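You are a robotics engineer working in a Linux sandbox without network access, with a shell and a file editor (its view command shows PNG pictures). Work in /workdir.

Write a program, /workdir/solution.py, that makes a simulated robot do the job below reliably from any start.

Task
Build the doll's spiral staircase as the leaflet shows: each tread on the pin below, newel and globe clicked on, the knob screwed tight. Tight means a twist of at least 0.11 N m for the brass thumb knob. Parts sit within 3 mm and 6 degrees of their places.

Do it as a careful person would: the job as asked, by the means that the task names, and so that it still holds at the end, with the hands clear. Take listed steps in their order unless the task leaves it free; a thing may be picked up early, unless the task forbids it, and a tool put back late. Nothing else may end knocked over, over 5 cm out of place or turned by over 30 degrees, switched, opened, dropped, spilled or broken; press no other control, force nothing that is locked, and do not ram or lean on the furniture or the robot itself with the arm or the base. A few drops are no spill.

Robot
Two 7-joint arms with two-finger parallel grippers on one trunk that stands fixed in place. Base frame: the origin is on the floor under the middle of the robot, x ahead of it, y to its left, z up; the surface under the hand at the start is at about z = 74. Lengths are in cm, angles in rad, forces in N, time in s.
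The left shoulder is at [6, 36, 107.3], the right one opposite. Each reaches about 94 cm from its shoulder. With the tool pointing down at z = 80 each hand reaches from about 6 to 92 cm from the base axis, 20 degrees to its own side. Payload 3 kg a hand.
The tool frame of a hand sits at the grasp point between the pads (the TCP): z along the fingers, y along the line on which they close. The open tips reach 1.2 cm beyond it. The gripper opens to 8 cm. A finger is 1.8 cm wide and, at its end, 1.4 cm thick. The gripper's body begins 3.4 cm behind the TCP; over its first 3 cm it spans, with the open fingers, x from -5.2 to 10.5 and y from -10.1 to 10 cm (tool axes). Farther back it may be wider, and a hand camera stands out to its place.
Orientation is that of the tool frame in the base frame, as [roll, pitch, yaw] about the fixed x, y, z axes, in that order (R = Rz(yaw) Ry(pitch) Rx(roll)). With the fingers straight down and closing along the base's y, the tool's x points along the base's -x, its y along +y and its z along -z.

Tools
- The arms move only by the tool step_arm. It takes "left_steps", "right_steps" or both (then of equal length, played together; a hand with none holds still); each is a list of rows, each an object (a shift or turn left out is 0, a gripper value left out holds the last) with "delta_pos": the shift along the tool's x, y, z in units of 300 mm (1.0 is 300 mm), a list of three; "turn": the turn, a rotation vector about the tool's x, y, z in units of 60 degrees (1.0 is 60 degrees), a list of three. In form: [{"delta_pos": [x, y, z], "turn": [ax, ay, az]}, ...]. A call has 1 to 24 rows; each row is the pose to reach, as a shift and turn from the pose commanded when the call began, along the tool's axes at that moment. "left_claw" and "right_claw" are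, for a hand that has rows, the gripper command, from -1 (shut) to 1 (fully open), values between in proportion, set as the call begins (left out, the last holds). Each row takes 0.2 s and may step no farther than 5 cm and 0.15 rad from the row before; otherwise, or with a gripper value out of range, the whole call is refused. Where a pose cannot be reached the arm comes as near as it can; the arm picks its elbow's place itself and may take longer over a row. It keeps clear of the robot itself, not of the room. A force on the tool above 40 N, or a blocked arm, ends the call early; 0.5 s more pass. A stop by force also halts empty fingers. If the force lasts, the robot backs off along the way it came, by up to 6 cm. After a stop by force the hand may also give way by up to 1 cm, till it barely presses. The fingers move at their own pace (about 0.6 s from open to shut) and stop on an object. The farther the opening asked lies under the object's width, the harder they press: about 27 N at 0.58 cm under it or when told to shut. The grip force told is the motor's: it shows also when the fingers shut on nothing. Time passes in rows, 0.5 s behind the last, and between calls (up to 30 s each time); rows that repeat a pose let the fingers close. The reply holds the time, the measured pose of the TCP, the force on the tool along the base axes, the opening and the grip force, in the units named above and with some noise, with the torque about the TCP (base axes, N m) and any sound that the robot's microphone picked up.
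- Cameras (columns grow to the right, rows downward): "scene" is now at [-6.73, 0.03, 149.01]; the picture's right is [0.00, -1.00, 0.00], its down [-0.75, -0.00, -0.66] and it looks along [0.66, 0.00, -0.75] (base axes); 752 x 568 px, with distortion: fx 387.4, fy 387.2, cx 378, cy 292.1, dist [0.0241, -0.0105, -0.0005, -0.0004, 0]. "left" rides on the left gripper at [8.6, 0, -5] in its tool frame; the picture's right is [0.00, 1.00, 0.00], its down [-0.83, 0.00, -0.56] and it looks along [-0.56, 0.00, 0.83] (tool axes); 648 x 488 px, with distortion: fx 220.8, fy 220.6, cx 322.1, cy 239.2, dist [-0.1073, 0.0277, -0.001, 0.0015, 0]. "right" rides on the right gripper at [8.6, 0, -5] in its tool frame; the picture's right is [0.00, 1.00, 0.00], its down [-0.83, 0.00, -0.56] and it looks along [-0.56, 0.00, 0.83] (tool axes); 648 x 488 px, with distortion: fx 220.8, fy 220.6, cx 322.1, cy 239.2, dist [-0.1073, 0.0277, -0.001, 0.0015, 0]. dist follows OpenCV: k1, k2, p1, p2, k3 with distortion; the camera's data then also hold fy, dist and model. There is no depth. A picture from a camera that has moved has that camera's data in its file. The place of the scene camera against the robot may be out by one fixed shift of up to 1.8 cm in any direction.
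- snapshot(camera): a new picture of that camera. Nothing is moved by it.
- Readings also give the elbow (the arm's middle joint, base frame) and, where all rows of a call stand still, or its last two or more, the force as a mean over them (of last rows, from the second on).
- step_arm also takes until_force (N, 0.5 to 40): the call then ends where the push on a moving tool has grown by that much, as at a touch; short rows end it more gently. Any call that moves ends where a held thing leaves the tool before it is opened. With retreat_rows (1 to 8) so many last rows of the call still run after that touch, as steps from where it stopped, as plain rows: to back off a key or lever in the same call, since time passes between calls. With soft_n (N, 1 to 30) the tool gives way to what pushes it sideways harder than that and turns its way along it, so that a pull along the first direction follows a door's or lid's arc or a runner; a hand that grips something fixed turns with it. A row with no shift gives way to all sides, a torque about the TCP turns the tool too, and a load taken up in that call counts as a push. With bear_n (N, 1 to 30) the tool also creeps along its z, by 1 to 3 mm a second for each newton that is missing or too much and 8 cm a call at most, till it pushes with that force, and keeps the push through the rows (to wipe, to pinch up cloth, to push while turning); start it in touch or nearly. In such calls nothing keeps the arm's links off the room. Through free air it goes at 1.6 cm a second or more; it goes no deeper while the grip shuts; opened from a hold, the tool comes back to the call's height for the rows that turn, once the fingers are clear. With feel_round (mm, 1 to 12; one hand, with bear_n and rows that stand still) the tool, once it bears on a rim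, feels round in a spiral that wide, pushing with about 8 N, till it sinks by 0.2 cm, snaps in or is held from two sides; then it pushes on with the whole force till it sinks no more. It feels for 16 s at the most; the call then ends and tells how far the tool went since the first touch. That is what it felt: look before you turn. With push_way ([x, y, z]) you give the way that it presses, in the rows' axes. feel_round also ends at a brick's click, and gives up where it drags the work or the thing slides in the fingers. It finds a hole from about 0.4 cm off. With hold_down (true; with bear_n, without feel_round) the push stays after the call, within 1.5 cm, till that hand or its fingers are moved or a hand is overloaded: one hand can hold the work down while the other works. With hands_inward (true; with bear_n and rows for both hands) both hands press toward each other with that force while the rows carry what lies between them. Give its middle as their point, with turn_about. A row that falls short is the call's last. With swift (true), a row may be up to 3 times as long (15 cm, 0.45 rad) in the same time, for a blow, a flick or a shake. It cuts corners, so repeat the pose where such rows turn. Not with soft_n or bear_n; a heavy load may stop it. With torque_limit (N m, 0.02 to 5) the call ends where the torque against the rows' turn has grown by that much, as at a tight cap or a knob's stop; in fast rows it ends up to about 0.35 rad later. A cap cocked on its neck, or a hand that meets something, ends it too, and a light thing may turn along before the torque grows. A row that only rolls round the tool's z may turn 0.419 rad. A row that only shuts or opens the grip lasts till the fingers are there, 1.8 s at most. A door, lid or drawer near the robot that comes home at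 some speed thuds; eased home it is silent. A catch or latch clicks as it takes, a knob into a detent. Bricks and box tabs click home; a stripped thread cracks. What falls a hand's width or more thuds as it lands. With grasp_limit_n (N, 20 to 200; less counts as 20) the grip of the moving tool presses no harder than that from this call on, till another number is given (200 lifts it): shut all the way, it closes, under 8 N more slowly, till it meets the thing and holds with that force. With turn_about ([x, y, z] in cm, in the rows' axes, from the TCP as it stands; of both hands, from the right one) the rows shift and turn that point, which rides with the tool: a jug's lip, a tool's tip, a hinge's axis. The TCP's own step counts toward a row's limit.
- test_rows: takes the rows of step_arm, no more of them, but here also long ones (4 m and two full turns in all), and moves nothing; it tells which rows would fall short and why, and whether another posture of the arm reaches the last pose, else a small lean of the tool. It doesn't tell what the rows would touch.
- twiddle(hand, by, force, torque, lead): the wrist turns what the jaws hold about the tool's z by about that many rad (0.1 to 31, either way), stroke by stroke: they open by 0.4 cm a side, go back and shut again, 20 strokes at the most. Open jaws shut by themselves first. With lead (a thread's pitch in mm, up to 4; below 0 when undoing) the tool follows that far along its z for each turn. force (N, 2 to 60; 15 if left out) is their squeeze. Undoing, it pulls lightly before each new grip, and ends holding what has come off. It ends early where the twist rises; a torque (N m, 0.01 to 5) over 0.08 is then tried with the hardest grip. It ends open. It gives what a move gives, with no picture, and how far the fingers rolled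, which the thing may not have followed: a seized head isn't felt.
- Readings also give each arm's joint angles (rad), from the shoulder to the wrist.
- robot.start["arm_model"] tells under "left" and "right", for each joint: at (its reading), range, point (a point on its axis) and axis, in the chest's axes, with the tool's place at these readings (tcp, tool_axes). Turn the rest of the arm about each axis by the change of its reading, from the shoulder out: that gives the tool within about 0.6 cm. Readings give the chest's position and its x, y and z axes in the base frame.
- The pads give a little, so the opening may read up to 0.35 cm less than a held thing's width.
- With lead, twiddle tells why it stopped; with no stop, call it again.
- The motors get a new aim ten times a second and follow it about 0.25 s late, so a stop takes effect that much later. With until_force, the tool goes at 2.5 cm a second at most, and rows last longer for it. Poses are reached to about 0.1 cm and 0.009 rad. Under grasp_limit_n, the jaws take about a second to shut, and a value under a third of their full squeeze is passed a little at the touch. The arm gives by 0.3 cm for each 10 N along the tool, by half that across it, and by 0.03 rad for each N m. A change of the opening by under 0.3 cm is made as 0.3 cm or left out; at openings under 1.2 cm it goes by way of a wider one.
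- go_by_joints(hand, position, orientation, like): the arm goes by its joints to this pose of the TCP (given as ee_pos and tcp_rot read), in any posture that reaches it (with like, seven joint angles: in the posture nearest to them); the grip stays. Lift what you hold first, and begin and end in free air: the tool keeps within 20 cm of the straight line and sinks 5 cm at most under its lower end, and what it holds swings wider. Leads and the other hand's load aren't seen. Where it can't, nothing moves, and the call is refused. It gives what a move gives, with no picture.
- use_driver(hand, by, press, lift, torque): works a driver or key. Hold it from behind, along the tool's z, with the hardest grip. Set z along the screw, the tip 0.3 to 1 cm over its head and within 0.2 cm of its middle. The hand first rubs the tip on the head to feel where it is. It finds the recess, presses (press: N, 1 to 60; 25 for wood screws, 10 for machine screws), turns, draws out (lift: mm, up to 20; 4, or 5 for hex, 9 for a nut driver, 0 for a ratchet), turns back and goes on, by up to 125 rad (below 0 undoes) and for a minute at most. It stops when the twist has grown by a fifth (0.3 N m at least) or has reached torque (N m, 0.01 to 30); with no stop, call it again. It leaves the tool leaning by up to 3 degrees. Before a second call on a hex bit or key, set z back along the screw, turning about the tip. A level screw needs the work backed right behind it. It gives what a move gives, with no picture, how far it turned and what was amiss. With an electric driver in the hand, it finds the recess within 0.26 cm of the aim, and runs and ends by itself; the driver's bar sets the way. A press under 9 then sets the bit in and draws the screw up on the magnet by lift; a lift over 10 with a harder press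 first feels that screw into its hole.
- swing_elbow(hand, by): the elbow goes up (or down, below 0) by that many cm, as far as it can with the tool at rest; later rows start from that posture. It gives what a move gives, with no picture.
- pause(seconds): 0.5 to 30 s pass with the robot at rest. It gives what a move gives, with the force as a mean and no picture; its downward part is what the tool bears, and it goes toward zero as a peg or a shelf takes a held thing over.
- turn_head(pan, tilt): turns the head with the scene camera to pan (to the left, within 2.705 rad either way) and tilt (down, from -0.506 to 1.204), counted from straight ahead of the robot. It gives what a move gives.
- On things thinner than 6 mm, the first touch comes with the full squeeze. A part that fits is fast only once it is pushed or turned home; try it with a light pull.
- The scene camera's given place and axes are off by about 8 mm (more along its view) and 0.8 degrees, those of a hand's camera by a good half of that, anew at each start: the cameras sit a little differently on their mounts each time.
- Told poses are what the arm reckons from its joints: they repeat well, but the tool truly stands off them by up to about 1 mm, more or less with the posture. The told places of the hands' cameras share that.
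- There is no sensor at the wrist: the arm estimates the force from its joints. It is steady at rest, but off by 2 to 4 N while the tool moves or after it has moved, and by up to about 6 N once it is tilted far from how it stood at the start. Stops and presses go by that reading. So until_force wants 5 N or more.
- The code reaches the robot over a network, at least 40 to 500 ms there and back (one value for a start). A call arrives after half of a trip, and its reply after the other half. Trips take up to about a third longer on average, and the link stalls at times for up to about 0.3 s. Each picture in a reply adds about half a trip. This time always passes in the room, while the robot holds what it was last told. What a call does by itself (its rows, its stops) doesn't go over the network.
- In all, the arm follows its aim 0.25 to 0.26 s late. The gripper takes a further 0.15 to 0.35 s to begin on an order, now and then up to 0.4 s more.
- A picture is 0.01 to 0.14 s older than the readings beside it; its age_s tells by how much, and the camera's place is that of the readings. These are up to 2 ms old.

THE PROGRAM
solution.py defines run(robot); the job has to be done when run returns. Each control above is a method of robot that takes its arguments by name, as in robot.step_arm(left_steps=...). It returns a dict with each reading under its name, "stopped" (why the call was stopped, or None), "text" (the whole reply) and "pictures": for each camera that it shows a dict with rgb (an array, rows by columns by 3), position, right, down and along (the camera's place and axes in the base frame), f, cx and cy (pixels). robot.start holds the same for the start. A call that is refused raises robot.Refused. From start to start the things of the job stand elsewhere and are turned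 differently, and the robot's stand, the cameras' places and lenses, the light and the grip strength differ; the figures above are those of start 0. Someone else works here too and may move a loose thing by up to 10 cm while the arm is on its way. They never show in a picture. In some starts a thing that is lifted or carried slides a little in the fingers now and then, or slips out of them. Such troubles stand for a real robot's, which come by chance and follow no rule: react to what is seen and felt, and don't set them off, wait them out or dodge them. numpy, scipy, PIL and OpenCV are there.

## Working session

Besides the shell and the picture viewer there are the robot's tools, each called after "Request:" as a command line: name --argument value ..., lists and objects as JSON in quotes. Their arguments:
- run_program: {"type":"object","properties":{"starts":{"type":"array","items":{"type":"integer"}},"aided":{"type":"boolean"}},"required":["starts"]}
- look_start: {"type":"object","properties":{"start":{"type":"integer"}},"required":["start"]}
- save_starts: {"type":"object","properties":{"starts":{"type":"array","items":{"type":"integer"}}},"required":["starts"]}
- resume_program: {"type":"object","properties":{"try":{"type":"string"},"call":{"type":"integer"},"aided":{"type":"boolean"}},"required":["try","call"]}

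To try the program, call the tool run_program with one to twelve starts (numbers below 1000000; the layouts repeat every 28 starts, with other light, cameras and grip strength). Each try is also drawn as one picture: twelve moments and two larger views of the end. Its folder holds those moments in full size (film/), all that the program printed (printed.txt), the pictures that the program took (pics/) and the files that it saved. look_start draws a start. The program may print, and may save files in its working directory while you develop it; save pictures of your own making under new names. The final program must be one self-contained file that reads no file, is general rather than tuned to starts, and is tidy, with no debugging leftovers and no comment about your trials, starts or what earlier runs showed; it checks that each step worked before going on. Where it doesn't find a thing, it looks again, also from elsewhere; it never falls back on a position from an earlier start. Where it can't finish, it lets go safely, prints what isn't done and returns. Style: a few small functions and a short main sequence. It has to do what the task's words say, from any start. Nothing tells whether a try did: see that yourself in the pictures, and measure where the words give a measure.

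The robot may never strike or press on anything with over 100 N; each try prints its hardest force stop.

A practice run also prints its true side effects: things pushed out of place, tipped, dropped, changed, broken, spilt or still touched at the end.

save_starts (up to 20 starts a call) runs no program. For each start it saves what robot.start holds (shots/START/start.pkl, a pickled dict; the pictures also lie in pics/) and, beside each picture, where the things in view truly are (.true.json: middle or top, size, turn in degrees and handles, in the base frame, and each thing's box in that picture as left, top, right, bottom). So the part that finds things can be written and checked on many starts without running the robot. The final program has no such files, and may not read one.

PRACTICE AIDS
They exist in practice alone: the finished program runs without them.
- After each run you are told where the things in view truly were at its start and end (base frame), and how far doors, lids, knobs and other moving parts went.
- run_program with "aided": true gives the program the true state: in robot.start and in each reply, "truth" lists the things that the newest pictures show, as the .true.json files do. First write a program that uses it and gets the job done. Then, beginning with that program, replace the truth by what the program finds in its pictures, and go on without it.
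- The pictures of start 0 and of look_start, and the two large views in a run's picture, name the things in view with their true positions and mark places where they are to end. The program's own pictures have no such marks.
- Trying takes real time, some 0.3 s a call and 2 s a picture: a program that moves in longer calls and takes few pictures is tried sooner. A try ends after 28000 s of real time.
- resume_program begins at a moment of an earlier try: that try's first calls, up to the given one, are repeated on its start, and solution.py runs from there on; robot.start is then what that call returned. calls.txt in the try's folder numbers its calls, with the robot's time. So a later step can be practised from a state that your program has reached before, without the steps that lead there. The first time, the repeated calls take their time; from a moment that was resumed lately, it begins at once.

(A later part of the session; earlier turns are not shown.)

Request:
run_program --starts '[113,120,121,123,127,128,130,131,134,136,138,139]'

```text
start 113: the program ran to its end; ended at 1575 s after 699 calls; force stops 0; side effects: none; picture: runs/037_start113/film.png
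truly, at the start (base frame, cm): stair tread middle [45.4, 12.9, 78.7], turned -89.0 degrees; stair tread middle [43.1, -16.2, 78.7], turned -172.0 degrees; stair tread middle [72.9, 29.1, 78.2], turned -96.0 degrees; stair tread middle [41.0, -27.9, 78.7], turned 54.0 degrees; stair tread middle [61.2, 20.1, 78.7], turned 40.0 degrees; stair tread middle [53.6, -17.2, 78.7], turned 21.0 degrees; stair tread middle [56.2, 37.6, 78.7], turned 86.0 degrees; stair tread middle [51.3, -30.6, 78.7], turned 64.0 degrees; stair tread middle [45.3, 36.4, 78.7], turned 66.0 degrees; stair tread middle [62.0, -39.9, 77.9], turned 163.0 degrees; stair tread middle [64.0, 32.6, 78.7], turned -105.0 degrees; wide landing middle [70.7, -27.9, 78.7], turned -73.0 degrees; wooden collar middle [46.5, 28.5, 75.9], turned -137.0 degrees; tiny bay topiary middle [47.6, -4.2, 77.4], turned 50.0 degrees; brass thumb knob middle [37.7, 10.1, 75.3], turned 47.0 degrees; newel post middle [43.8, 1.4, 78.4], turned -90.0 degrees
truly, at the end (base frame, cm): stair tread middle [64.1, 0.0, 86.3], turned -60.0 degrees; stair tread middle [63.3, 5.0, 91.1], turned 30.0 degrees; stair tread middle [58.1, 0.5, 80.1], turned 180.0 degrees; stair tread middle [64.5, 3.5, 89.5], turned 0.0 degrees; stair tread middle [59.8, 5.3, 94.3], turned 89.0 degrees; stair tread middle [59.2, -0.9, 81.6], turned -150.0 degrees; stair tread middle [61.0, -1.5, 83.2], turned -120.0 degrees; stair tread middle [64.8, 1.7, 87.9], turned -29.0 degrees; stair tread middle [62.7, -1.2, 84.7], turned -90.0 degrees; stair tread middle [58.3, 4.2, 96.0], turned 118.0 degrees; stair tread middle [61.6, 5.6, 92.7], turned 60.0 degrees; wide landing middle [57.0, 1.5, 97.6], turned 148.0 degrees; wooden collar middle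 [61.2, 2.0, 96.6], turned -100.0 degrees; tiny bay topiary middle [67.4, 9.8, 78.8], turned 56.0 degrees; brass thumb knob middle [61.2, 2.0, 99.0], turned -139.0 degrees; newel post middle [52.7, 4.6, 79.8], turned -75.0 degrees
[-0.   0.   2.1] d [ 0. -0. -0.] [-0.  0. -0.] q 0.69
[123] c641 hold collar d [-0.    0.09 -0.02] [-0. -0.  0.] q 0.53 w [-0.69, -2.51, 23.91, -0.0, -0.3, 150.1] g 1.63
[124] c641 look_at_guide rod at [61.18  2.02 98.62] [-0. -0.  0.] d [-0.09  0.06 -0.01] [-0. -0.  0.] q 0.74
[125] c646 hold collar d [-0.    0.   -0.01] [-0. -0.  0.] q 0.31 w [0.74, 0.02, 19.19, -0.1, 0.2, 150.1] g 1.63
[126] c651 refit collar at [61.23  1.98 95.59] [  0.   0. 150.] d [ 0.05 -0.04  0.01] [ 0.  0. -0.] q 0.41
[127] c651 refit collar at [61.23  1.98 95.59] [  0.   0. 150.] d [ 0.05 -0.04  0.01] [ 0.  0. -0.] q 0.40
STATE call 652 time 1336.2
PLAN c652 knob z22.0 left waist 0 score 2.32 from [54.5 26.  75. ] lean 0 (0s)
[128] c657 refit knob at [54.45 25.99 74.99] [0.  0.  0.8] d [-0.  0.  0.] [ 0.  0. -0.] q 0.45
[129] c657 refit knob at [54.45 25.99 74.99] [0.  0.  0.8] d [-0.  0.  0.] [ 0.  0. -0.] q 0.43
[130] c659 refit knob at [54.45 25.98 74.99] [-0.  -0.   2.2] d [-0. -0.  0.] [-0. -0.  0.] q 0.43
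[131] c659 refit knob at [54.45 25.98 74.99] [-0.  -0.   2.2] d [-0. -0.  0.] [-0. -0.  0.] q 0.40
   SWING 664 off [ 0.04 -0.   -0.04  0.    0.01  0.    0.  ] q2 0.07 dt 2.2
   SWING 665 off [ 0.02 -0.   -0.03  0.    0.   -0.01  0.  ] q2 0.26 dt 2.3
   SWING 666 off [-0.03  0.    0.04  0.   -0.02  0.    0.01] q2 0.44 dt 2.2
[132] c670 hold knob d [0.   0.04 0.18] [ 0.  0. -0.] q 0.58 w [-0.7, 2.52, 23.73, 0.0, 0.0, 30.1] g 2.39
[133] c670 look_at_guide rod at [61.23  2.01 98.64] [-0.  0.  0.] d [-0.04  0.06 -0.  ] [-0.  0. -0.] q 0.54
[134] c674 hold knob d [ 0. -0.  0.] [-0. -0.  0.] q 0.61 w [0.71, 0.02, 21.97, 0.1, 0.1, 30.1] g 2.39
   STOP 675 step_arm stopped in row 2 (left hand): it sank and bears again, or is held from two sides; the commanded pose is now the measured one
   FELT 675 ['the left tool went since the first touch: [0.0, 0.01, -0.02]'] [ 61.15   1.98 100.49] 2.39
[135] c676 hold knob d [-0.   -0.01 -0.  ] [ 0. -0.  0.] q 0.62 w [0.72, 0.01, 21.96, -0.4, -0.5, 29.6] g 2.39
   STOP 678 step_arm stopped in row 6 (left h
STATE call 684 time 1395.6
   FELT 689 ['fingers rolled: 13.003', 'strokes: 6'] [61.17  1.99 99.57] 3.8
   FELT 691 ['fingers rolled: 13.003', 'strokes: 6'] [61.2   1.99 99.45] 3.8
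   STOP 693 twiddle the twist at the wrist rose to the torque asked for
   FELT 693 ['fingers rolled: 10.489', 'strokes: 6'] [61.14  1.98 99.2 ] 3.8
The staircase stands and its knob is tight.
SUMMARY t 1575.3 calls 699 | c494 the tread is not where it should be

start 120: the program ran to its end; ended at 1604 s after 679 calls; force stops 0; side effects: none; picture: runs/037_start120/film.png
truly, at the start (base frame, cm): stair tread middle [43.8, 17.0, 78.7], turned 24.0 degrees; stair tread middle [45.8, -19.7, 78.7], turned 43.0 degrees; stair tread middle [40.8, 37.1, 78.5], turned 37.0 degrees; stair tread middle [44.4, -33.4, 78.7], turned -105.0 degrees; stair tread middle [64.8, 33.8, 78.7], turned 53.0 degrees; stair tread middle [54.3, -31.2, 78.7], turned 93.0 degrees; stair tread middle [51.2, 37.1, 78.5], turned -134.0 degrees; stair tread middle [54.6, -43.6, 78.4], turned 98.0 degrees; stair tread middle [66.1, 15.8, 78.7], turned -131.0 degrees; stair tread middle [62.9, -17.9, 78.7], turned 160.0 degrees; stair tread middle [63.1, 25.4, 78.7], turned 180.0 degrees; wide landing middle [66.0, -34.6, 78.7], turned -176.0 degrees; wooden collar middle [37.8, -9.4, 75.0], turned 118.0 degrees; tiny bay topiary middle [37.7, 2.6, 76.5], turned -157.0 degrees; brass thumb knob middle [48.2, -8.2, 76.2], turned 26.0 degrees; newel post middle [43.8, -3.6, 78.4], turned -90.0 degrees
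truly, at the end (base frame, cm): stair tread middle [62.9, -6.2, 84.7], turned -89.0 degrees; stair tread middle [63.3, -0.1, 91.1], turned 30.0 degrees; stair tread middle [58.4, -0.9, 96.0], turned 118.0 degrees; stair tread middle [59.3, -5.9, 81.6], turned -150.0 degrees; stair tread middle [59.9, 0.3, 94.3], turned 89.0 degrees; stair tread middle [64.5, -1.5, 89.5], turned 1.0 degrees; stair tread middle [64.8, -3.3, 87.9], turned -29.0 degrees; stair tread middle [61.7, 0.5, 92.7], turned 60.0 degrees; stair tread middle [64.3, -5.0, 86.3], turned -59.0 degrees; stair tread middle [58.1, -4.5, 80.1], turned 180.0 degrees; stair tread middle [61.1, -6.6, 83.2], turned -120.0 degrees; wide landing middle [57.1, -3.5, 97.6], turned 147.0 degrees; wooden collar middle [61.3, -3.0, 96.6], turned -98.0 degrees; tiny bay topiary middle [67.5, 4.7, 78.8], turned 153.0 degrees; brass thumb knob middle [61.3, -3.0, 99.0], turned -81.0 degrees; newel post middle [52.8, -0.5, 79.8], turned -81.0 degrees
.55, 23.91, -0.1, -0.1, 150.1] g 1.6
[123] c624 look_at_guide rod at [61.24 -3.03 98.66] [ 0. -0. -0.] d [-0.05  0.05 -0.01] [ 0. -0.  0.] q 0.75
[124] c629 hold collar d [0.   0.   0.01] [0. 0. 0.] q 0.33 w [0.75, 0.06, 19.21, 0.3, 0.2, 150.1] g 1.6
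[125] c634 refit collar at [61.26 -3.06 95.66] [  0.   0. 150.] d [ 0.02 -0.04  0.03] [0. 0. 0.] q 0.43
[126] c634 refit collar at [61.26 -3.06 95.66] [  0.   0. 150.] d [ 0.02 -0.04  0.03] [0. 0. 0.] q 0.42
STATE call 635 time 1361.2
PLAN c635 knob z22.0 left waist 0 score 2.20 from [48.3 -8.2 75. ] lean 0 (0s)
[127] c638 refit knob at [48.26 -8.22 75.06] [-0.   0.  -6.1] d [ 0.01 -0.01  0.03] [-0. -0. -0.] q 0.34
[128] c638 refit knob at [48.26 -8.22 75.06] [-0.   0.  -6.1] d [ 0.01 -0.01  0.03] [-0. -0. -0.] q 0.35
[129] c640 refit knob at [48.24 -8.22 75.05] [-0.  -0.  -7.1] d [-0.02 -0.    0.02] [-0. -0. -0.] q 0.33
[130] c640 refit knob at [48.24 -8.22 75.05] [-0.  -0.  -7.1] d [-0.02 -0.    0.02] [-0. -0. -0.] q 0.32
   SWING 645 off [ 0. -0. -0.  0.  0. -0.  0.] q2 0.40 dt 2.5
   SWING 646 off [ 0.    0.   -0.   -0.   -0.   -0.    0.01] q2 0.54 dt 2.4
[131] c650 hold knob d [-0.    0.04 -0.02] [ 0.  0. -0.] q 0.78 w [-1.98, 1.04, 23.96, 0.1, -0.0, 69.9] g 2.36
[132] c650 look_at_guide rod at [61.26 -3.1  98.66] [-0.  -0.   0.2] d [-0.02 -0.05 -0.01] [-0. -0.  0.] q 0.55
   STOP 653 step_arm stopped in row 6 (left h
[133] c654 hold knob d [0. 0. 0.] [ 0.  0. -0.] q 0.65 w [0.76, 0.02, 22.06, 0.1, -0.0, 69.8] g 2.36
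   STOP 655 step_arm stopped in row 2 (left hand): it sank and bears again, or is held from two sides; the commanded pose is now the measured one
   FELT 655 ['the left tool went since the first touch: [0.06, 0.01, 0.0]'] [61.27 -3.05 99.88] 2.36
[134] c656 hold knob d [ 0.   -0.01  0.  ] [ 0.  0. -0.] q 0.66 w [0.79, 0.03, 22.06, -0.3, 0.3, 69.4] g 2.36
   STOP 658 step_arm stopped in row 7 (left h
STATE call 664 time 1421.9
   FELT 668 ['fingers rolled: 13.003', 'strokes: 6'] [61.27 -3.06 99.61] 3.8
   FELT 670 ['fingers rolled: 13.003', 'strokes: 6'] [61.3  -3.06 99.33] 3.8
   STOP 672 twiddle the twist at the wrist rose to the torque asked for
   FELT 672 ['fingers rolled: 10.071', 'strokes: 6'] [61.32 -3.07 99.17] 3.8
The staircase stands and its knob is tight.
   SWING 676 off [-0.01  0.    0.02 -0.   -0.01  0.01  0.01] q2 0.35 dt 2.1
   SWING 677 off [-0.04 -0.    0.04  0.   -0.01 -0.    0.01] q2 0.22 dt 2.0
SUMMARY t 1603.7 calls 679 | c311 the tread sits too far askew in the fingers

start 121: the program ran to its end; ended at 1567 s after 686 calls; force stops 0; side effects: none; picture: runs/037_start121/film.png
truly, at the start (base frame, cm): stair tread middle [35.2, 9.6, 78.7], turned 168.0 degrees; stair tread middle [34.3, -26.6, 78.7], turned 77.0 degrees; stair tread middle [39.0, 24.1, 78.7], turned -68.0 degrees; stair tread middle [39.4, -38.4, 78.7], turned -105.0 degrees; stair tread middle [48.4, 13.6, 78.7], turned -111.0 degrees; stair tread middle [48.6, -29.6, 78.7], turned -160.0 degrees; stair tread middle [51.0, 24.7, 78.7], turned -75.0 degrees; stair tread middle [48.7, -39.9, 78.7], turned -60.0 degrees; stair tread middle [58.6, 11.4, 78.7], turned -44.0 degrees; stair tread middle [58.9, -29.0, 78.7], turned 121.0 degrees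; stair tread middle [66.5, 22.4, 78.7], turned 46.0 degrees; wide landing middle [58.9, -42.0, 78.7], turned 162.0 degrees; wooden collar middle [34.1, 1.2, 75.9], turned 135.0 degrees; tiny bay topiary middle [38.5, -2.3, 77.4], turned -104.0 degrees; brass thumb knob middle [32.8, -9.9, 75.3], turned 160.0 degrees; newel post middle [38.8, -8.6, 78.4], turned -90.0 degrees
truly, at the end (base frame, cm): stair tread middle [53.0, -9.5, 80.1], turned 179.0 degrees; stair tread middle [56.0, -11.6, 83.2], turned -120.0 degrees; stair tread middle [57.8, -11.2, 84.7], turned -89.0 degrees; stair tread middle [58.3, -5.1, 91.1], turned 30.0 degrees; stair tread middle [59.4, -6.5, 89.5], turned 1.0 degrees; stair tread middle [54.8, -4.7, 94.3], turned 88.0 degrees; stair tread middle [59.8, -8.3, 87.9], turned -30.0 degrees; stair tread middle [59.2, -10.0, 86.3], turned -59.0 degrees; stair tread middle [56.6, -4.4, 92.7], turned 59.0 degrees; stair tread middle [54.3, -10.9, 81.6], turned -150.0 degrees; stair tread middle [53.4, -5.8, 96.0], turned 118.0 degrees; wide landing middle [52.0, -8.5, 97.6], turned 147.0 degrees; wooden collar middle [56.2, -8.0, 96.6], turned 21.0 degrees; tiny bay topiary middle [62.4, -0.2, 78.8], turned -16.0 degrees; brass thumb knob middle [56.2, -8.0, 99.0], turned -7.0 degrees; newel post middle [47.7, -5.4, 79.8], turned -78.0 degrees
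2  0.   -0.02] q2 0.18 dt 1.9
[130] c627 hold collar d [-0.    0.02 -0.01] [ 0. -0. -0.] q 0.54 w [0.23, -2.92, 23.97, -0.1, -0.3, 169.7] g 1.68
[131] c627 look_at_guide rod at [56.19 -8.03 98.63] [-0.  -0.   0.1] d [-0.06  0.04 -0.02] [-0. -0. -0.] q 0.78
[132] c632 hold collar d [0. 0. 0.] [0. 0. 0.] q 0.12 w [0.79, 0.05, 19.22, -0.1, 0.1, 170.2] g 1.68
[133] c637 refit collar at [56.25 -8.04 95.61] [ -0.    0.  170.1] d [ 0.06 -0.01 -0.01] [-0.  0. -0.] q 0.49
[134] c637 refit collar at [56.25 -8.04 95.61] [ -0.    0.  170.1] d [ 0.06 -0.01 -0.01] [-0.  0. -0.] q 0.51
STATE call 638 time 1326.5
PLAN c638 knob z22.0 left waist 0 score 2.22 from [ 39.9 -17.1  75. ] lean 0 (0s)
[135] c646 refit knob at [ 39.85 -17.06  75.05] [ 0.  -0.   3.6] d [0.01 0.01 0.02] [ 0. -0. -0.] q 0.42
[136] c646 refit knob at [ 39.85 -17.06  75.05] [ 0.  -0.   3.6] d [0.01 0.01 0.02] [ 0. -0. -0.] q 0.45
[137] c648 refit knob at [ 39.85 -17.07  75.05] [ 0.  -0.   3.7] d [0.01 0.   0.02] [ 0. -0.  0.] q 0.40
[138] c648 refit knob at [ 39.85 -17.07  75.05] [ 0.  -0.   3.7] d [0.01 0.   0.02] [ 0. -0.  0.] q 0.36
[139] c656 hold knob d [ 0.   -0.    0.01] [ 0. -0.  0.] q 0.66 w [-0.71, 2.66, 23.94, 0.2, 0.1, 30.3] g 2.42
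[140] c656 look_at_guide rod at [56.21 -8.06 98.65] [-0.   0.   0.1] d [-0.04  0.01 -0.  ] [-0.  0.  0.] q 0.44
   STOP 659 step_arm stopped in row 6 (left h
[141] c660 hold knob d [0.   0.   0.05] [ 0. -0. -0.] q 0.59 w [0.78, 0.05, 22.03, 0.2, 0.1, 30.3] g 2.42
   STOP 661 step_arm stopped in row 2 (left hand): it sank and bears again, or is held from two sides; the commanded pose is now the measured one
   FELT 661 ['the left tool went since the first touch: [-0.01, 0.0, -0.02]'] [ 56.18  -8.03 100.38] 2.42
[142] c662 hold knob d [-0.   -0.01 -0.  ] [ 0. -0. -0.] q 0.56 w [0.78, 0.04, 22.01, -0.2, -0.4, 30.4] g 2.42
   STOP 664 step_arm stopped in row 6 (left h
STATE call 670 time 1392.3
   FELT 675 ['fingers rolled: 13.003', 'strokes: 6'] [56.18 -8.08 99.61] 3.8
   FELT 677 ['fingers rolled: 13.003', 'strokes: 6'] [56.19 -8.04 99.49] 3.8
   STOP 679 twiddle the twist at the wrist rose to the torque asked for
   FELT 679 ['fingers rolled: 10.507', 'strokes: 6'] [56.22 -8.01 99.27] 3.8
The staircase stands and its knob is tight.
   SWING 683 off [-0.02 -0.    0.02  0.   -0.   -0.   -0.  ] q2 0.33 dt 2.1
   SWING 684 off [-0.04  0.    0.05 -0.   -0.01  0.    0.  ] q2 0.21 dt 2.1
SUMMARY t 1566.8 calls 686 | c262 the fingers met something on the way to the tread

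start 123: the program ran to its end; ended at 1485 s after 632 calls; force stops 0; side effects: none; picture: runs/037_start123/film.png
truly, at the start (base frame, cm): stair tread middle [54.8, 11.1, 78.7], turned 54.0 degrees; stair tread middle [50.7, -30.3, 78.7], turned 169.0 degrees; stair tread middle [51.4, 21.7, 78.7], turned -36.0 degrees; stair tread middle [47.8, -43.9, 78.5], turned -99.0 degrees; stair tread middle [64.2, 10.9, 78.7], turned -105.0 degrees; stair tread middle [63.7, -27.1, 78.7], turned 74.0 degrees; stair tread middle [61.1, 31.2, 78.7], turned -17.0 degrees; stair tread middle [62.8, -48.1, 78.5], turned -140.0 degrees; stair tread middle [74.0, 10.9, 78.7], turned -105.0 degrees; stair tread middle [74.1, -27.6, 78.7], turned 142.0 degrees; stair tread middle [80.3, 20.2, 78.7], turned -169.0 degrees; wide landing middle [78.0, -44.6, 78.7], turned -104.0 degrees; wooden collar middle [48.0, -8.4, 75.0], turned -9.0 degrees; tiny bay topiary middle [50.4, -17.4, 77.4], turned -78.0 degrees; brass thumb knob middle [53.7, -22.0, 76.2], turned 16.0 degrees; newel post middle [53.8, -8.6, 78.4], turned -90.0 degrees
truly, at the end (base frame, cm): stair tread middle [73.3, -5.0, 91.1], turned 30.0 degrees; stair tread middle [71.0, -11.5, 83.2], turned -120.0 degrees; stair tread middle [71.6, -4.4, 92.7], turned 60.0 degrees; stair tread middle [74.8, -8.3, 87.9], turned -30.0 degrees; stair tread middle [74.2, -10.0, 86.3], turned -60.0 degrees; stair tread middle [68.4, -5.8, 96.0], turned 119.0 degrees; stair tread middle [74.5, -6.5, 89.5], turned 0.0 degrees; stair tread middle [69.8, -4.7, 94.4], turned 90.0 degrees; stair tread middle [69.3, -10.9, 81.6], turned -150.0 degrees; stair tread middle [68.1, -9.5, 80.1],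 turned 180.0 degrees; stair tread middle [72.8, -11.2, 84.7], turned -90.0 degrees; wide landing middle [67.1, -8.5, 97.6], turned 148.0 degrees; wooden collar middle [71.3, -8.0, 96.6], turned 144.0 degrees; tiny bay topiary middle [77.5, -0.2, 78.8], turned -112.0 degrees; brass thumb knob middle [71.3, -8.0, 99.0], turned 38.0 degrees; newel post middle [62.8, -5.4, 79.8], turned -76.0 degrees
] c577 hold collar d [-0.   -0.01 -0.  ] [-0. -0. -0.] q 0.27 w [0.88, -0.08, 20.02, -0.1, -0.1, 120.0] g 1.6
   STOP 578 step_arm stopped in row 2 (right hand): it sank and bears again, or is held from two sides; the commanded pose is now the measured one
   FELT 578 ['the right tool went since the first touch: [0.03, -0.11, -0.52]'] [71.43 -8.4  98.1 ] 1.6
[122] c579 hold collar d [-0.    0.01  0.  ] [-0. -0. -0.] q 0.30 w [0.91, -0.15, 19.47, 0.4, -0.0, 119.9] g 1.6
[123] c584 refit collar at [71.23 -8.05 95.8 ] [ -0.   -0.  119.8] d [ 0.02 -0.01 -0.02] [-0. -0. -0.] q 0.34
[124] c584 refit collar at [71.23 -8.05 95.8 ] [ -0.   -0.  119.8] d [ 0.02 -0.01 -0.02] [-0. -0. -0.] q 0.36
STATE call 585 time 1245.0
PLAN c585 knob z22.0 right waist 0 score 2.14 from [ 53.7 -22.   75. ] lean 0 (0s)
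[125] c592 refit knob at [ 53.67 -22.03  74.98] [ 0. -0. -1.] d [-0.01 -0.01  0.02] [ 0. -0.  0.] q 0.57
[126] c592 refit knob at [ 53.67 -22.03  74.98] [ 0. -0. -1.] d [-0.01 -0.01  0.02] [ 0. -0.  0.] q 0.65
[127] c594 refit knob at [ 53.67 -22.05  74.98] [ 0.  -0.  -3.4] d [-0.01 -0.01  0.01] [-0. -0. -0.] q 0.56
[128] c594 refit knob at [ 53.67 -22.05  74.98] [ 0.  -0.  -3.4] d [-0.01 -0.01  0.01] [-0. -0. -0.] q 0.57
[129] c602 hold knob d [-0.    0.03 -0.01] [ 0. -0. -0.] q 0.75 w [2.7, -2.2, 23.96, -0.4, 0.0, -140.1] g 2.44
[130] c602 look_at_guide rod at [71.23 -8.1  98.59] [ 0.  0. -0.] d [-0.06 -0.07 -0.01] [ 0.  0. -0.] q 0.52
   STOP 605 step_arm stopped in row 7 (right 
[131] c606 hold knob d [0.   0.   0.01] [ 0. -0.  0.] q 0.65 w [0.78, 0.04, 21.98, 0.1, -0.1, -140.1] g 2.44
   STOP 607 step_arm stopped in row 2 (right hand): it sank and bears again, or is held from two sides; the commanded pose is now the measured one
   FELT 607 ['the right tool went since the first touch: [0.01, 0.01, -0.02]'] [71.26 -8.02 99.75] 2.44
[132] c608 hold knob d [ 0.   -0.01 -0.  ] [ 0. -0.  0.] q 0.68 w [0.8, 0.02, 21.96, -0.1, -0.1, -139.3] g 2.44
   STOP 610 step_arm stopped in row 7 (right 
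STATE call 616 time 1312.0
   FELT 620 ['fingers rolled: 13.003', 'strokes: 6'] [71.26 -8.03 99.64] 3.84
   FELT 622 ['fingers rolled: 13.003', 'strokes: 6'] [71.32 -8.02 99.43] 3.8
   STOP 624 twiddle the twist at the wrist rose to the torque asked for
   FELT 624 ['fingers rolled: 10.332', 'strokes: 6'] [71.24 -8.04 99.21] 3.8
The staircase stands and its knob is tight.
SUMMARY t 1484.8 calls 629 | c262 refused go_by_joints | c263 refused go_by_joints | c264 refused go_by_joints

start 127: the program ran to its end; ended at 1340 s after 647 calls; force stops 0; side effects: none; picture: runs/037_start127/film.png
truly, at the start (base frame, cm): stair tread middle [42.2, 8.5, 78.3], turned -92.0 degrees; stair tread middle [47.7, -14.3, 78.7], turned -138.0 degrees; stair tread middle [48.6, 36.4, 78.7], turned 144.0 degrees; stair tread middle [49.4, -28.4, 78.7], turned -105.0 degrees; stair tread middle [58.3, 22.1, 78.7], turned -69.0 degrees; stair tread middle [59.2, -16.7, 78.7], turned -105.0 degrees; stair tread middle [58.6, 36.1, 78.7], turned -78.0 degrees; stair tread middle [60.1, -35.2, 78.7], turned -163.0 degrees; stair tread middle [70.7, 17.9, 78.7], turned -126.0 degrees; stair tread middle [68.1, -14.7, 78.7], turned 100.0 degrees; stair tread middle [71.2, 40.5, 78.7], turned -5.0 degrees; wide landing middle [71.2, -38.6, 78.5], turned 65.0 degrees; wooden collar middle [51.0, 28.4, 75.9], turned -67.0 degrees; tiny bay topiary middle [70.3, -28.9, 77.4], turned 13.0 degrees; brass thumb knob middle [45.6, 17.9, 76.2], turned -147.0 degrees; newel post middle [48.8, 1.4, 78.4], turned -90.0 degrees
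truly, at the end (base frame, cm): stair tread middle [64.3, -0.9, 81.6], turned -150.0 degrees; stair tread middle [63.1, 0.5, 80.1], turned -180.0 degrees; stair tread middle [65.9, -1.5, 83.2], turned -120.0 degrees; stair tread middle [68.2, 5.0, 91.1], turned 30.0 degrees; stair tread middle [67.7, -1.2, 84.7], turned -90.0 degrees; stair tread middle [63.3, 4.2, 96.0], turned 118.0 degrees; stair tread middle [69.1, 0.0, 86.3], turned -59.0 degrees; stair tread middle [66.6, 5.6, 92.7], turned 60.0 degrees; stair tread middle [64.8, 5.3, 94.4], turned 89.0 degrees; stair tread middle [69.4, 3.5, 89.5], turned 0.0 degrees; stair tread middle [69.7, 1.7, 87.9], turned -29.0 degrees; wide landing middle [62.0, 1.5, 97.6], turned 148.0 degrees; wooden collar middle [66.2, 2.0, 96.6], turned -97.0 degrees; tiny bay topiary middle [72.4, 9.7, 78.8], turned -81.0 degrees; brass thumb knob middle [66.2, 2.0, 99.0], turned -161.0 degrees; newel post middle [57.7, 4.6, 79.8], turned -64.0 degrees
[0. 0. 0.] q 0.71
   SWING 589 off [-0.01 -0.    0.01  0.   -0.    0.    0.  ] q2 0.61 dt 2.6
[122] c593 hold collar d [-0.    0.02 -0.03] [-0. -0.  0.] q 0.59 w [-1.45, 1.94, 24.01, 0.2, -0.2, 50.0] g 1.68
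[123] c593 look_at_guide rod at [66.14  1.97 98.62] [-0.  0. -0.] d [ 0.03  0.04 -0.01] [-0.  0.  0.] q 0.74
   STOP 596 step_arm stopped in row 23 (left 
[124] c597 hold collar d [0.   0.02 0.18] [-0.  0.  0.] q 0.30 w [0.83, -0.03, 19.19, 0.3, -0.1, 50.0] g 1.71
[125] c602 refit collar at [66.13  1.98 95.62] [-0. -0. 50.] d [-0.01  0.02  0.05] [-0. -0. -0.] q 0.43
[126] c602 refit collar at [66.13  1.98 95.62] [-0. -0. 50.] d [-0.01  0.02  0.05] [-0. -0. -0.] q 0.44
STATE call 603 time 1114.1
PLAN c603 knob z22.0 left waist 0 score 2.12 from [45.6 17.9 75. ] lean 0 (0s)
[127] c609 refit knob at [45.6  17.9  74.98] [0.  0.  5.9] d [0. 0. 0.] [0. 0. 0.] q 0.52
[128] c609 refit knob at [45.6  17.9  74.98] [0.  0.  5.9] d [0. 0. 0.] [0. 0. 0.] q 0.51
[129] c611 refit knob at [45.59 17.9  75.  ] [0.  0.  6.1] d [-0.   -0.    0.01] [0. 0. 0.] q 0.48
[130] c611 refit knob at [45.59 17.9  75.  ] [0.  0.  6.1] d [-0.   -0.    0.01] [0. 0. 0.] q 0.44
[131] c619 hold knob d [-0.01  0.02 -0.02] [ 0.  0. -0.] q 0.73 w [2.31, -2.52, 23.96, 0.1, -0.1, -150.2] g 2.38
[132] c619 look_at_guide rod at [66.21  1.97 98.63] [ 0. -0.  0.] d [-0.01  0.02  0.01] [ 0. -0. -0.] q 0.57
   STOP 622 step_arm stopped in row 8 (left h
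[133] c623 hold knob d [ 0.   -0.    0.01] [0. 0. 0.] q 0.64 w [0.77, 0.05, 22.04, 0.0, -0.3, -149.7] g 2.38
   STOP 624 step_arm stopped in row 2 (left hand): it sank and bears again, or is held from two sides; the commanded pose is now the measured one
   FELT 624 ['the left tool went since the first touch: [-0.04, 0.0, 0.0]'] [ 66.17   2.01 100.33] 2.38
[134] c625 hold knob d [ 0. -0.  0.] [0. 0. 0.] q 0.64 w [0.76, 0.04, 22.04, -0.2, -0.9, -149.7] g 2.38
   STOP 627 step_arm stopped in row 8 (left h
STATE call 633 time 1172.4
   FELT 637 ['fingers rolled: 13.003', 'strokes: 6'] [66.17  2.08 99.61] 3.81
   FELT 639 ['fingers rolled: 13.003', 'strokes: 6'] [66.17  2.02 99.42] 3.81
   STOP 641 twiddle the twist at the wrist rose to the torque asked for
   FELT 641 ['fingers rolled: 10.053', 'strokes: 6'] [66.13  2.   99.29] 3.78
The staircase stands and its knob is tight.
   SWING 645 off [-0.02  0.    0.03 -0.   -0.01  0.    0.  ] q2 0.38 dt 1.9
   SWING 646 off [-0.05 -0.    0.06  0.01 -0.02 -0.    0.01] q2 0.25 dt 2.5
SUMMARY t 1340.2 calls 647 |

start 128: the program ran to its end; ended at 1472 s after 657 calls; force stops 0; side effects: none; picture: runs/037_start128/film.png
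truly, at the start (base frame, cm): stair tread middle [48.6, 8.5, 78.7], turned 145.0 degrees; stair tread middle [43.6, -24.8, 78.7], turned 75.0 degrees; stair tread middle [47.7, 28.2, 78.7], turned 41.0 degrees; stair tread middle [49.4, -38.4, 78.7], turned -105.0 degrees; stair tread middle [59.2, 10.9, 78.7], turned -105.0 degrees; stair tread middle [59.2, -26.7, 78.7], turned -105.0 degrees; stair tread middle [59.2, 22.6, 78.7], turned -105.0 degrees; stair tread middle [59.2, -38.4, 78.7], turned -105.0 degrees; stair tread middle [68.4, 11.1, 78.7], turned -89.0 degrees; stair tread middle [70.8, -36.6, 78.7], turned -141.0 degrees; stair tread middle [74.1, 29.2, 78.7], turned -5.0 degrees; wide landing middle [55.4, -49.0, 78.4], turned 173.0 degrees; wooden collar middle [46.3, 17.1, 75.9], turned 83.0 degrees; tiny bay topiary middle [42.5, -37.3, 76.5], turned 165.0 degrees; brass thumb knob middle [44.9, -15.2, 76.2], turned -39.0 degrees; newel post middle [48.8, -8.6, 78.4], turned -90.0 degrees
truly, at the end (base frame, cm): stair tread middle [63.1, -9.5, 80.1], turned 180.0 degrees; stair tread middle [64.3, -11.0, 81.6], turned -149.0 degrees; stair tread middle [66.0, -11.6, 83.2], turned -119.0 degrees; stair tread middle [64.8, -4.8, 94.3], turned 89.0 degrees; stair tread middle [69.2, -10.0, 86.3], turned -59.0 degrees; stair tread middle [68.3, -5.1, 91.1], turned 31.0 degrees; stair tread middle [69.5, -6.5, 89.5], turned 1.0 degrees; stair tread middle [66.6, -4.5, 92.7], turned 60.0 degrees; stair tread middle [67.8, -11.2, 84.7], turned -89.0 degrees; stair tread middle [63.4, -5.9, 96.0], turned 119.0 degrees; stair tread middle [69.8, -8.3, 87.9], turned -29.0 degrees; wide landing middle [62.1, -8.6, 97.6], turned 148.0 degrees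; wooden collar middle [66.2, -8.1, 96.6], turned -25.0 degrees; tiny bay topiary middle [72.4, -0.2, 78.8], turned -136.0 degrees; brass thumb knob middle [66.2, -8.0, 99.0], turned -133.0 degrees; newel post middle [57.7, -5.4, 79.8], turned -82.0 degrees
 -8.01 98.65] [-0. -0.  0.] d [-0.07  0.02 -0.01] [-0. -0. -0.] q 0.74
[120] c603 hold collar d [0. 0. 0.] [0. 0. 0.] q 0.08 w [0.83, 0.02, 19.24, 0.2, -0.0, 170.0] g 1.68
[121] c608 refit collar at [66.2  -8.04 95.69] [  0.   0. 170.] d [ 0.02 -0.03  0.04] [0. 0. 0.] q 0.47
[122] c608 refit collar at [66.2  -8.04 95.69] [  0.   0. 170.] d [ 0.02 -0.03  0.04] [0. 0. 0.] q 0.47
STATE call 609 time 1221.8
PLAN c609 knob z22.0 right waist 0 score 2.31 from [ 44.9 -15.3  75. ] lean 6 (0s)
   SWING 611 off [-0.07  0.    0.08 -0.   -0.02 -0.    0.01] q2 0.21 dt 2.6
   SWING 612 off [-0.1 -0.   0.1  0.  -0.  -0.  -0. ] q2 0.05 dt 2.2
   SWING 613 off [-0.04 -0.    0.04 -0.    0.    0.   -0.  ] q2 -0.11 dt 2.3
   SWING 614 off [ 0.04  0.   -0.04  0.   -0.02 -0.    0.01] q2 -0.28 dt 2.2
[123] c618 refit knob at [ 44.94 -15.17  75.1 ] [0. 0. 2.] d [ 0.02 -0.    0.04] [0. 0. 0.] q 0.50
[124] c618 refit knob at [ 44.94 -15.17  75.1 ] [0. 0. 2.] d [ 0.02 -0.    0.04] [0. 0. 0.] q 0.51
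[125] c620 refit knob at [ 44.93 -15.18  75.08] [0.  0.  1.6] d [ 0.01 -0.01  0.02] [0. 0. 0.] q 0.48
[126] c620 refit knob at [ 44.93 -15.18  75.08] [0.  0.  1.6] d [ 0.01 -0.01  0.02] [0. 0. 0.] q 0.48
[127] c628 hold knob d [0.   0.   0.02] [-0. -0.  0.] q 0.63 w [2.3, -2.6, 23.92, -0.2, -0.1, -150.1] g 2.37
[128] c628 look_at_guide rod at [66.17 -8.03 98.66] [-0. -0.  0.] d [-0.1  -0.03  0.  ] [-0. -0. -0.] q 0.55
   STOP 631 step_arm stopped in row 6 (right 
[129] c632 hold knob d [0.   0.01 0.01] [-0. -0.  0.] q 0.61 w [0.74, 0.0, 22.07, -0.1, -0.0, -150.1] g 2.37
   STOP 633 step_arm stopped in row 2 (right hand): it sank and bears again, or is held from two sides; the commanded pose is now the measured one
   FELT 633 ['the right tool went since the first touch: [0.0, -0.03, -0.01]'] [ 66.27  -8.   100.42] 2.37
[130] c634 hold knob d [ 0.   -0.02 -0.  ] [-0. -0.  0.] q 0.61 w [0.75, -0.02, 22.06, 0.3, -0.3, -149.9] g 2.37
   STOP 636 step_arm stopped in row 6 (right 
STATE call 642 time 1286.8
   FELT 647 ['fingers rolled: 13.003', 'strokes: 6'] [66.24 -8.02 99.62] 3.84
   FELT 649 ['fingers rolled: 13.003', 'strokes: 6'] [66.23 -8.03 99.32] 3.84
   STOP 651 twiddle the twist at the wrist rose to the torque asked for
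   FELT 651 ['fingers rolled: 10.332', 'strokes: 7'] [66.24 -8.06 99.31] 3.89
The staircase stands and its knob is tight.
   SWING 656 off [-0.03 -0.    0.03  0.   -0.   -0.   -0.01] q2 0.30 dt 1.7
SUMMARY t 1472.3 calls 657 | c118 the globe is not where it should be

start 130: the program ran to its end; ended at 1603 s after 728 calls; force stops 0; side effects: none; picture: runs/037_start130/film.png
truly, at the start (base frame, cm): stair tread middle [50.7, 4.7, 78.7], turned -86.0 degrees; stair tread middle [47.5, -21.3, 78.4], turned -93.0 degrees; stair tread middle [50.5, 20.6, 78.7], turned -158.0 degrees; stair tread middle [50.8, -36.8, 78.7], turned 4.0 degrees; stair tread middle [64.2, 10.9, 78.7], turned -105.0 degrees; stair tread middle [61.1, -48.7, 78.3], turned -176.0 degrees; stair tread middle [64.8, 24.3, 78.7], turned 70.0 degrees; stair tread middle [64.2, -38.4, 78.7], turned -105.0 degrees; stair tread middle [74.0, 10.9, 78.7], turned -105.0 degrees; stair tread middle [67.7, -29.6, 78.7], turned 6.0 degrees; stair tread middle [77.7, 24.0, 78.7], turned 15.0 degrees; wide landing middle [74.8, -37.6, 78.7], turned 175.0 degrees; wooden collar middle [55.8, 28.3, 75.9], turned -81.0 degrees; tiny bay topiary middle [47.7, -8.9, 76.5], turned 133.0 degrees; brass thumb knob middle [55.1, -18.3, 76.2], turned -111.0 degrees; newel post middle [53.8, -8.6, 78.4], turned -90.0 degrees
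truly, at the end (base frame, cm): stair tread middle [72.8, -11.2, 84.7], turned -90.0 degrees; stair tread middle [73.4, -5.1, 91.1], turned 29.0 degrees; stair tread middle [74.8, -8.4, 87.9], turned -30.0 degrees; stair tread middle [69.3, -10.9, 81.6], turned -150.0 degrees; stair tread middle [74.2, -10.0, 86.3], turned -59.0 degrees; stair tread middle [71.0, -11.6, 83.2], turned -120.0 degrees; stair tread middle [68.4, -5.8, 96.0], turned 117.0 degrees; stair tread middle [69.9, -4.7, 94.3], turned 87.0 degrees; stair tread middle [68.1, -9.5, 80.1], turned 180.0 degrees; stair tread middle [71.7, -4.5, 92.7], turned 58.0 degrees; stair tread middle [74.5, -6.5, 89.5], turned -1.0 degrees; wide landing middle [67.0, -8.5, 97.6], turned 146.0 degrees; wooden collar middle [71.2, -8.0, 96.6], turned 80.0 degrees; tiny bay topiary middle [77.5, -0.1, 78.8], turned -17.0 degrees; brass thumb knob middle [71.3, -8.0, 99.0], turned -124.0 degrees; newel post middle [62.8, -5.4, 79.8], turned -75.0 degrees
topped in row 2 (left hand): it sank and bears again, or is held from two sides; the commanded pose is now the measured one
   FELT 675 ['the left tool went since the first touch: [0.13, -0.05, -2.18]'] [71.16 -7.98 97.61] 1.61
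[141] c676 hold collar d [0. 0. 0.] [0. 0. 0.] q 0.17 w [0.82, 0.06, 19.34, -0.6, -0.6, -30.2] g 1.61
[142] c681 refit collar at [71.12 -8.   95.74] [  0.  -0. -30.] d [ 0.02 -0.01 -0.  ] [ 0. -0. -0.] q 0.34
[143] c681 refit collar at [71.12 -8.   95.74] [  0.  -0. -30.] d [ 0.02 -0.01 -0.  ] [ 0. -0. -0.] q 0.40
STATE call 682 time 1363.5
PLAN c682 knob z22.0 right waist 0 score 2.28 from [ 55.1 -18.4  75. ] lean 0 (0s)
   SWING 683 off [ 0.02 -0.   -0.02 -0.    0.02  0.   -0.  ] q2 0.50 dt 2.5
   SWING 684 off [-0.   -0.    0.01 -0.   -0.01  0.    0.  ] q2 0.36 dt 2.2
   SWING 685 off [ 0.05 -0.   -0.06  0.    0.01 -0.01 -0.01] q2 0.21 dt 2.2
[144] c691 refit knob at [ 55.1  -18.4   75.06] [ 0.   0.  -0.2] d [ 0.01 -0.02  0.03] [0. 0. 0.] q 0.55
[145] c691 refit knob at [ 55.1  -18.4   75.06] [ 0.   0.  -0.2] d [ 0.01 -0.02  0.03] [0. 0. 0.] q 0.53
[146] c693 refit knob at [ 55.12 -18.42  75.09] [-0.   0.   4.2] d [-0.   -0.01  0.03] [-0.  0. -0.] q 0.53
[147] c693 refit knob at [ 55.12 -18.42  75.09] [-0.   0.   4.2] d [-0.   -0.01  0.03] [-0.  0. -0.] q 0.51
[148] c700 hold knob d [0.   0.03 0.03] [ 0.  0. -0.] q 0.75 w [2.28, -2.68, 23.93, -0.1, 0.1, -149.9] g 2.38
[149] c700 look_at_guide rod at [71.28 -8.16 98.65] [-0.  0. -0.] d [ 0.06 -0.02 -0.  ] [-0.  0. -0.] q 0.47
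[150] c704 hold knob d [0.   0.01 0.01] [ 0. -0. -0.] q 0.69 w [0.83, 0.01, 22.06, -0.1, 0.1, -149.9] g 2.38
   STOP 705 step_arm stopped in row 2 (right hand): it sank and bears again, or is held from two sides; the commanded pose is now the measured one
   FELT 705 ['the right tool went since the first touch: [-0.01, -0.01, -0.01]'] [ 71.21  -8.15 100.47] 2.38
[151] c706 hold knob d [0.   0.02 0.01] [-0. -0. -0.] q 0.72 w [0.84, 0.03, 22.04, 0.4, -0.7, -150.8] g 2.38
   STOP 708 step_arm stopped in row 7 (right 
STATE call 714 time 1427.5
   FELT 719 ['fingers rolled: 13.003', 'strokes: 6'] [71.24 -8.18 99.74] 3.82
   FELT 721 ['fingers rolled: 13.003', 'strokes: 6'] [71.27 -8.15 99.55] 3.82
   STOP 723 twiddle the twist at the wrist rose to the torque asked for
   FELT 723 ['fingers rolled: 10.577', 'strokes: 6'] [71.33 -8.12 99.25] 3.82
The staircase stands and its knob is tight.
SUMMARY t 1603.0 calls 728 | c536 the tread does not go down into its place

start 131: the program did not end by itself; ended at 65 s after 48 calls; force stops 0; side effects: none; picture: runs/037_start131/film.png
truly, at the start (base frame, cm): stair tread middle [46.1, 23.2, 78.7], turned -147.0 degrees; stair tread middle [46.1, -4.8, 78.7], turned -25.0 degrees; stair tread middle [48.9, 33.5, 78.7], turned -75.0 degrees; stair tread middle [44.8, -32.4, 78.7], turned 28.0 degrees; stair tread middle [57.9, 26.4, 78.7], turned -54.0 degrees; stair tread middle [60.7, -27.7, 78.7], turned 150.0 degrees; stair tread middle [58.6, 39.2, 78.7], turned -124.0 degrees; stair tread middle [73.0, -36.4, 78.7], turned -117.0 degrees; stair tread middle [71.1, 16.4, 78.7], turned -170.0 degrees; stair tread middle [72.4, -21.5, 78.7], turned 86.0 degrees; stair tread middle [73.8,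 35.3, 78.7], turned 149.0 degrees; wide landing middle [58.0, -38.7, 78.4], turned 179.0 degrees; wooden collar middle [50.2, -10.9, 75.9], turned 82.0 degrees; tiny bay topiary middle [66.5, -15.4, 77.4], turned -169.0 degrees; brass thumb knob middle [48.8, -24.2, 76.2], turned -159.0 degrees; newel post middle [48.8, 1.4, 78.4], turned -90.0 degrees
truly, at the end (base frame, cm): stair tread middle [46.1, 23.2, 78.7], turned -147.0 degrees; stair tread middle [46.1, -4.8, 78.7], turned -25.0 degrees; stair tread middle [48.9, 33.5, 78.7], turned -75.0 degrees; stair tread middle [44.8, -32.4, 78.7], turned 28.0 degrees; stair tread middle [57.9, 26.4, 78.7], turned -54.0 degrees; stair tread middle [60.7, -27.7, 78.7], turned 150.0 degrees; stair tread middle [58.6, 39.2, 78.7], turned -124.0 degrees; stair tread middle [73.0, -36.4, 78.7], turned -117.0 degrees; stair tread middle [71.1, 16.4, 78.7], turned -170.0 degrees; stair tread middle [72.4, -21.5, 78.7], turned 86.0 degrees; stair tread middle [73.8, 35.3, 78.7], turned 149.0 degrees; wide landing middle [58.0, -38.7, 78.4], turned 179.0 degrees; wooden collar middle [50.2, -10.9, 75.9], turned 82.0 degrees; tiny bay topiary middle [66.5, -15.4, 77.4], turned -169.0 degrees; brass thumb knob middle [48.8, -24.2, 76.2], turned -159.0 degrees; newel post middle [48.8, 1.4, 78.4], turned -90.0 degrees

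start 134: the program ran to its end; ended at 1669 s after 810 calls; force stops 0; side effects: none; picture: runs/037_start134/film.png
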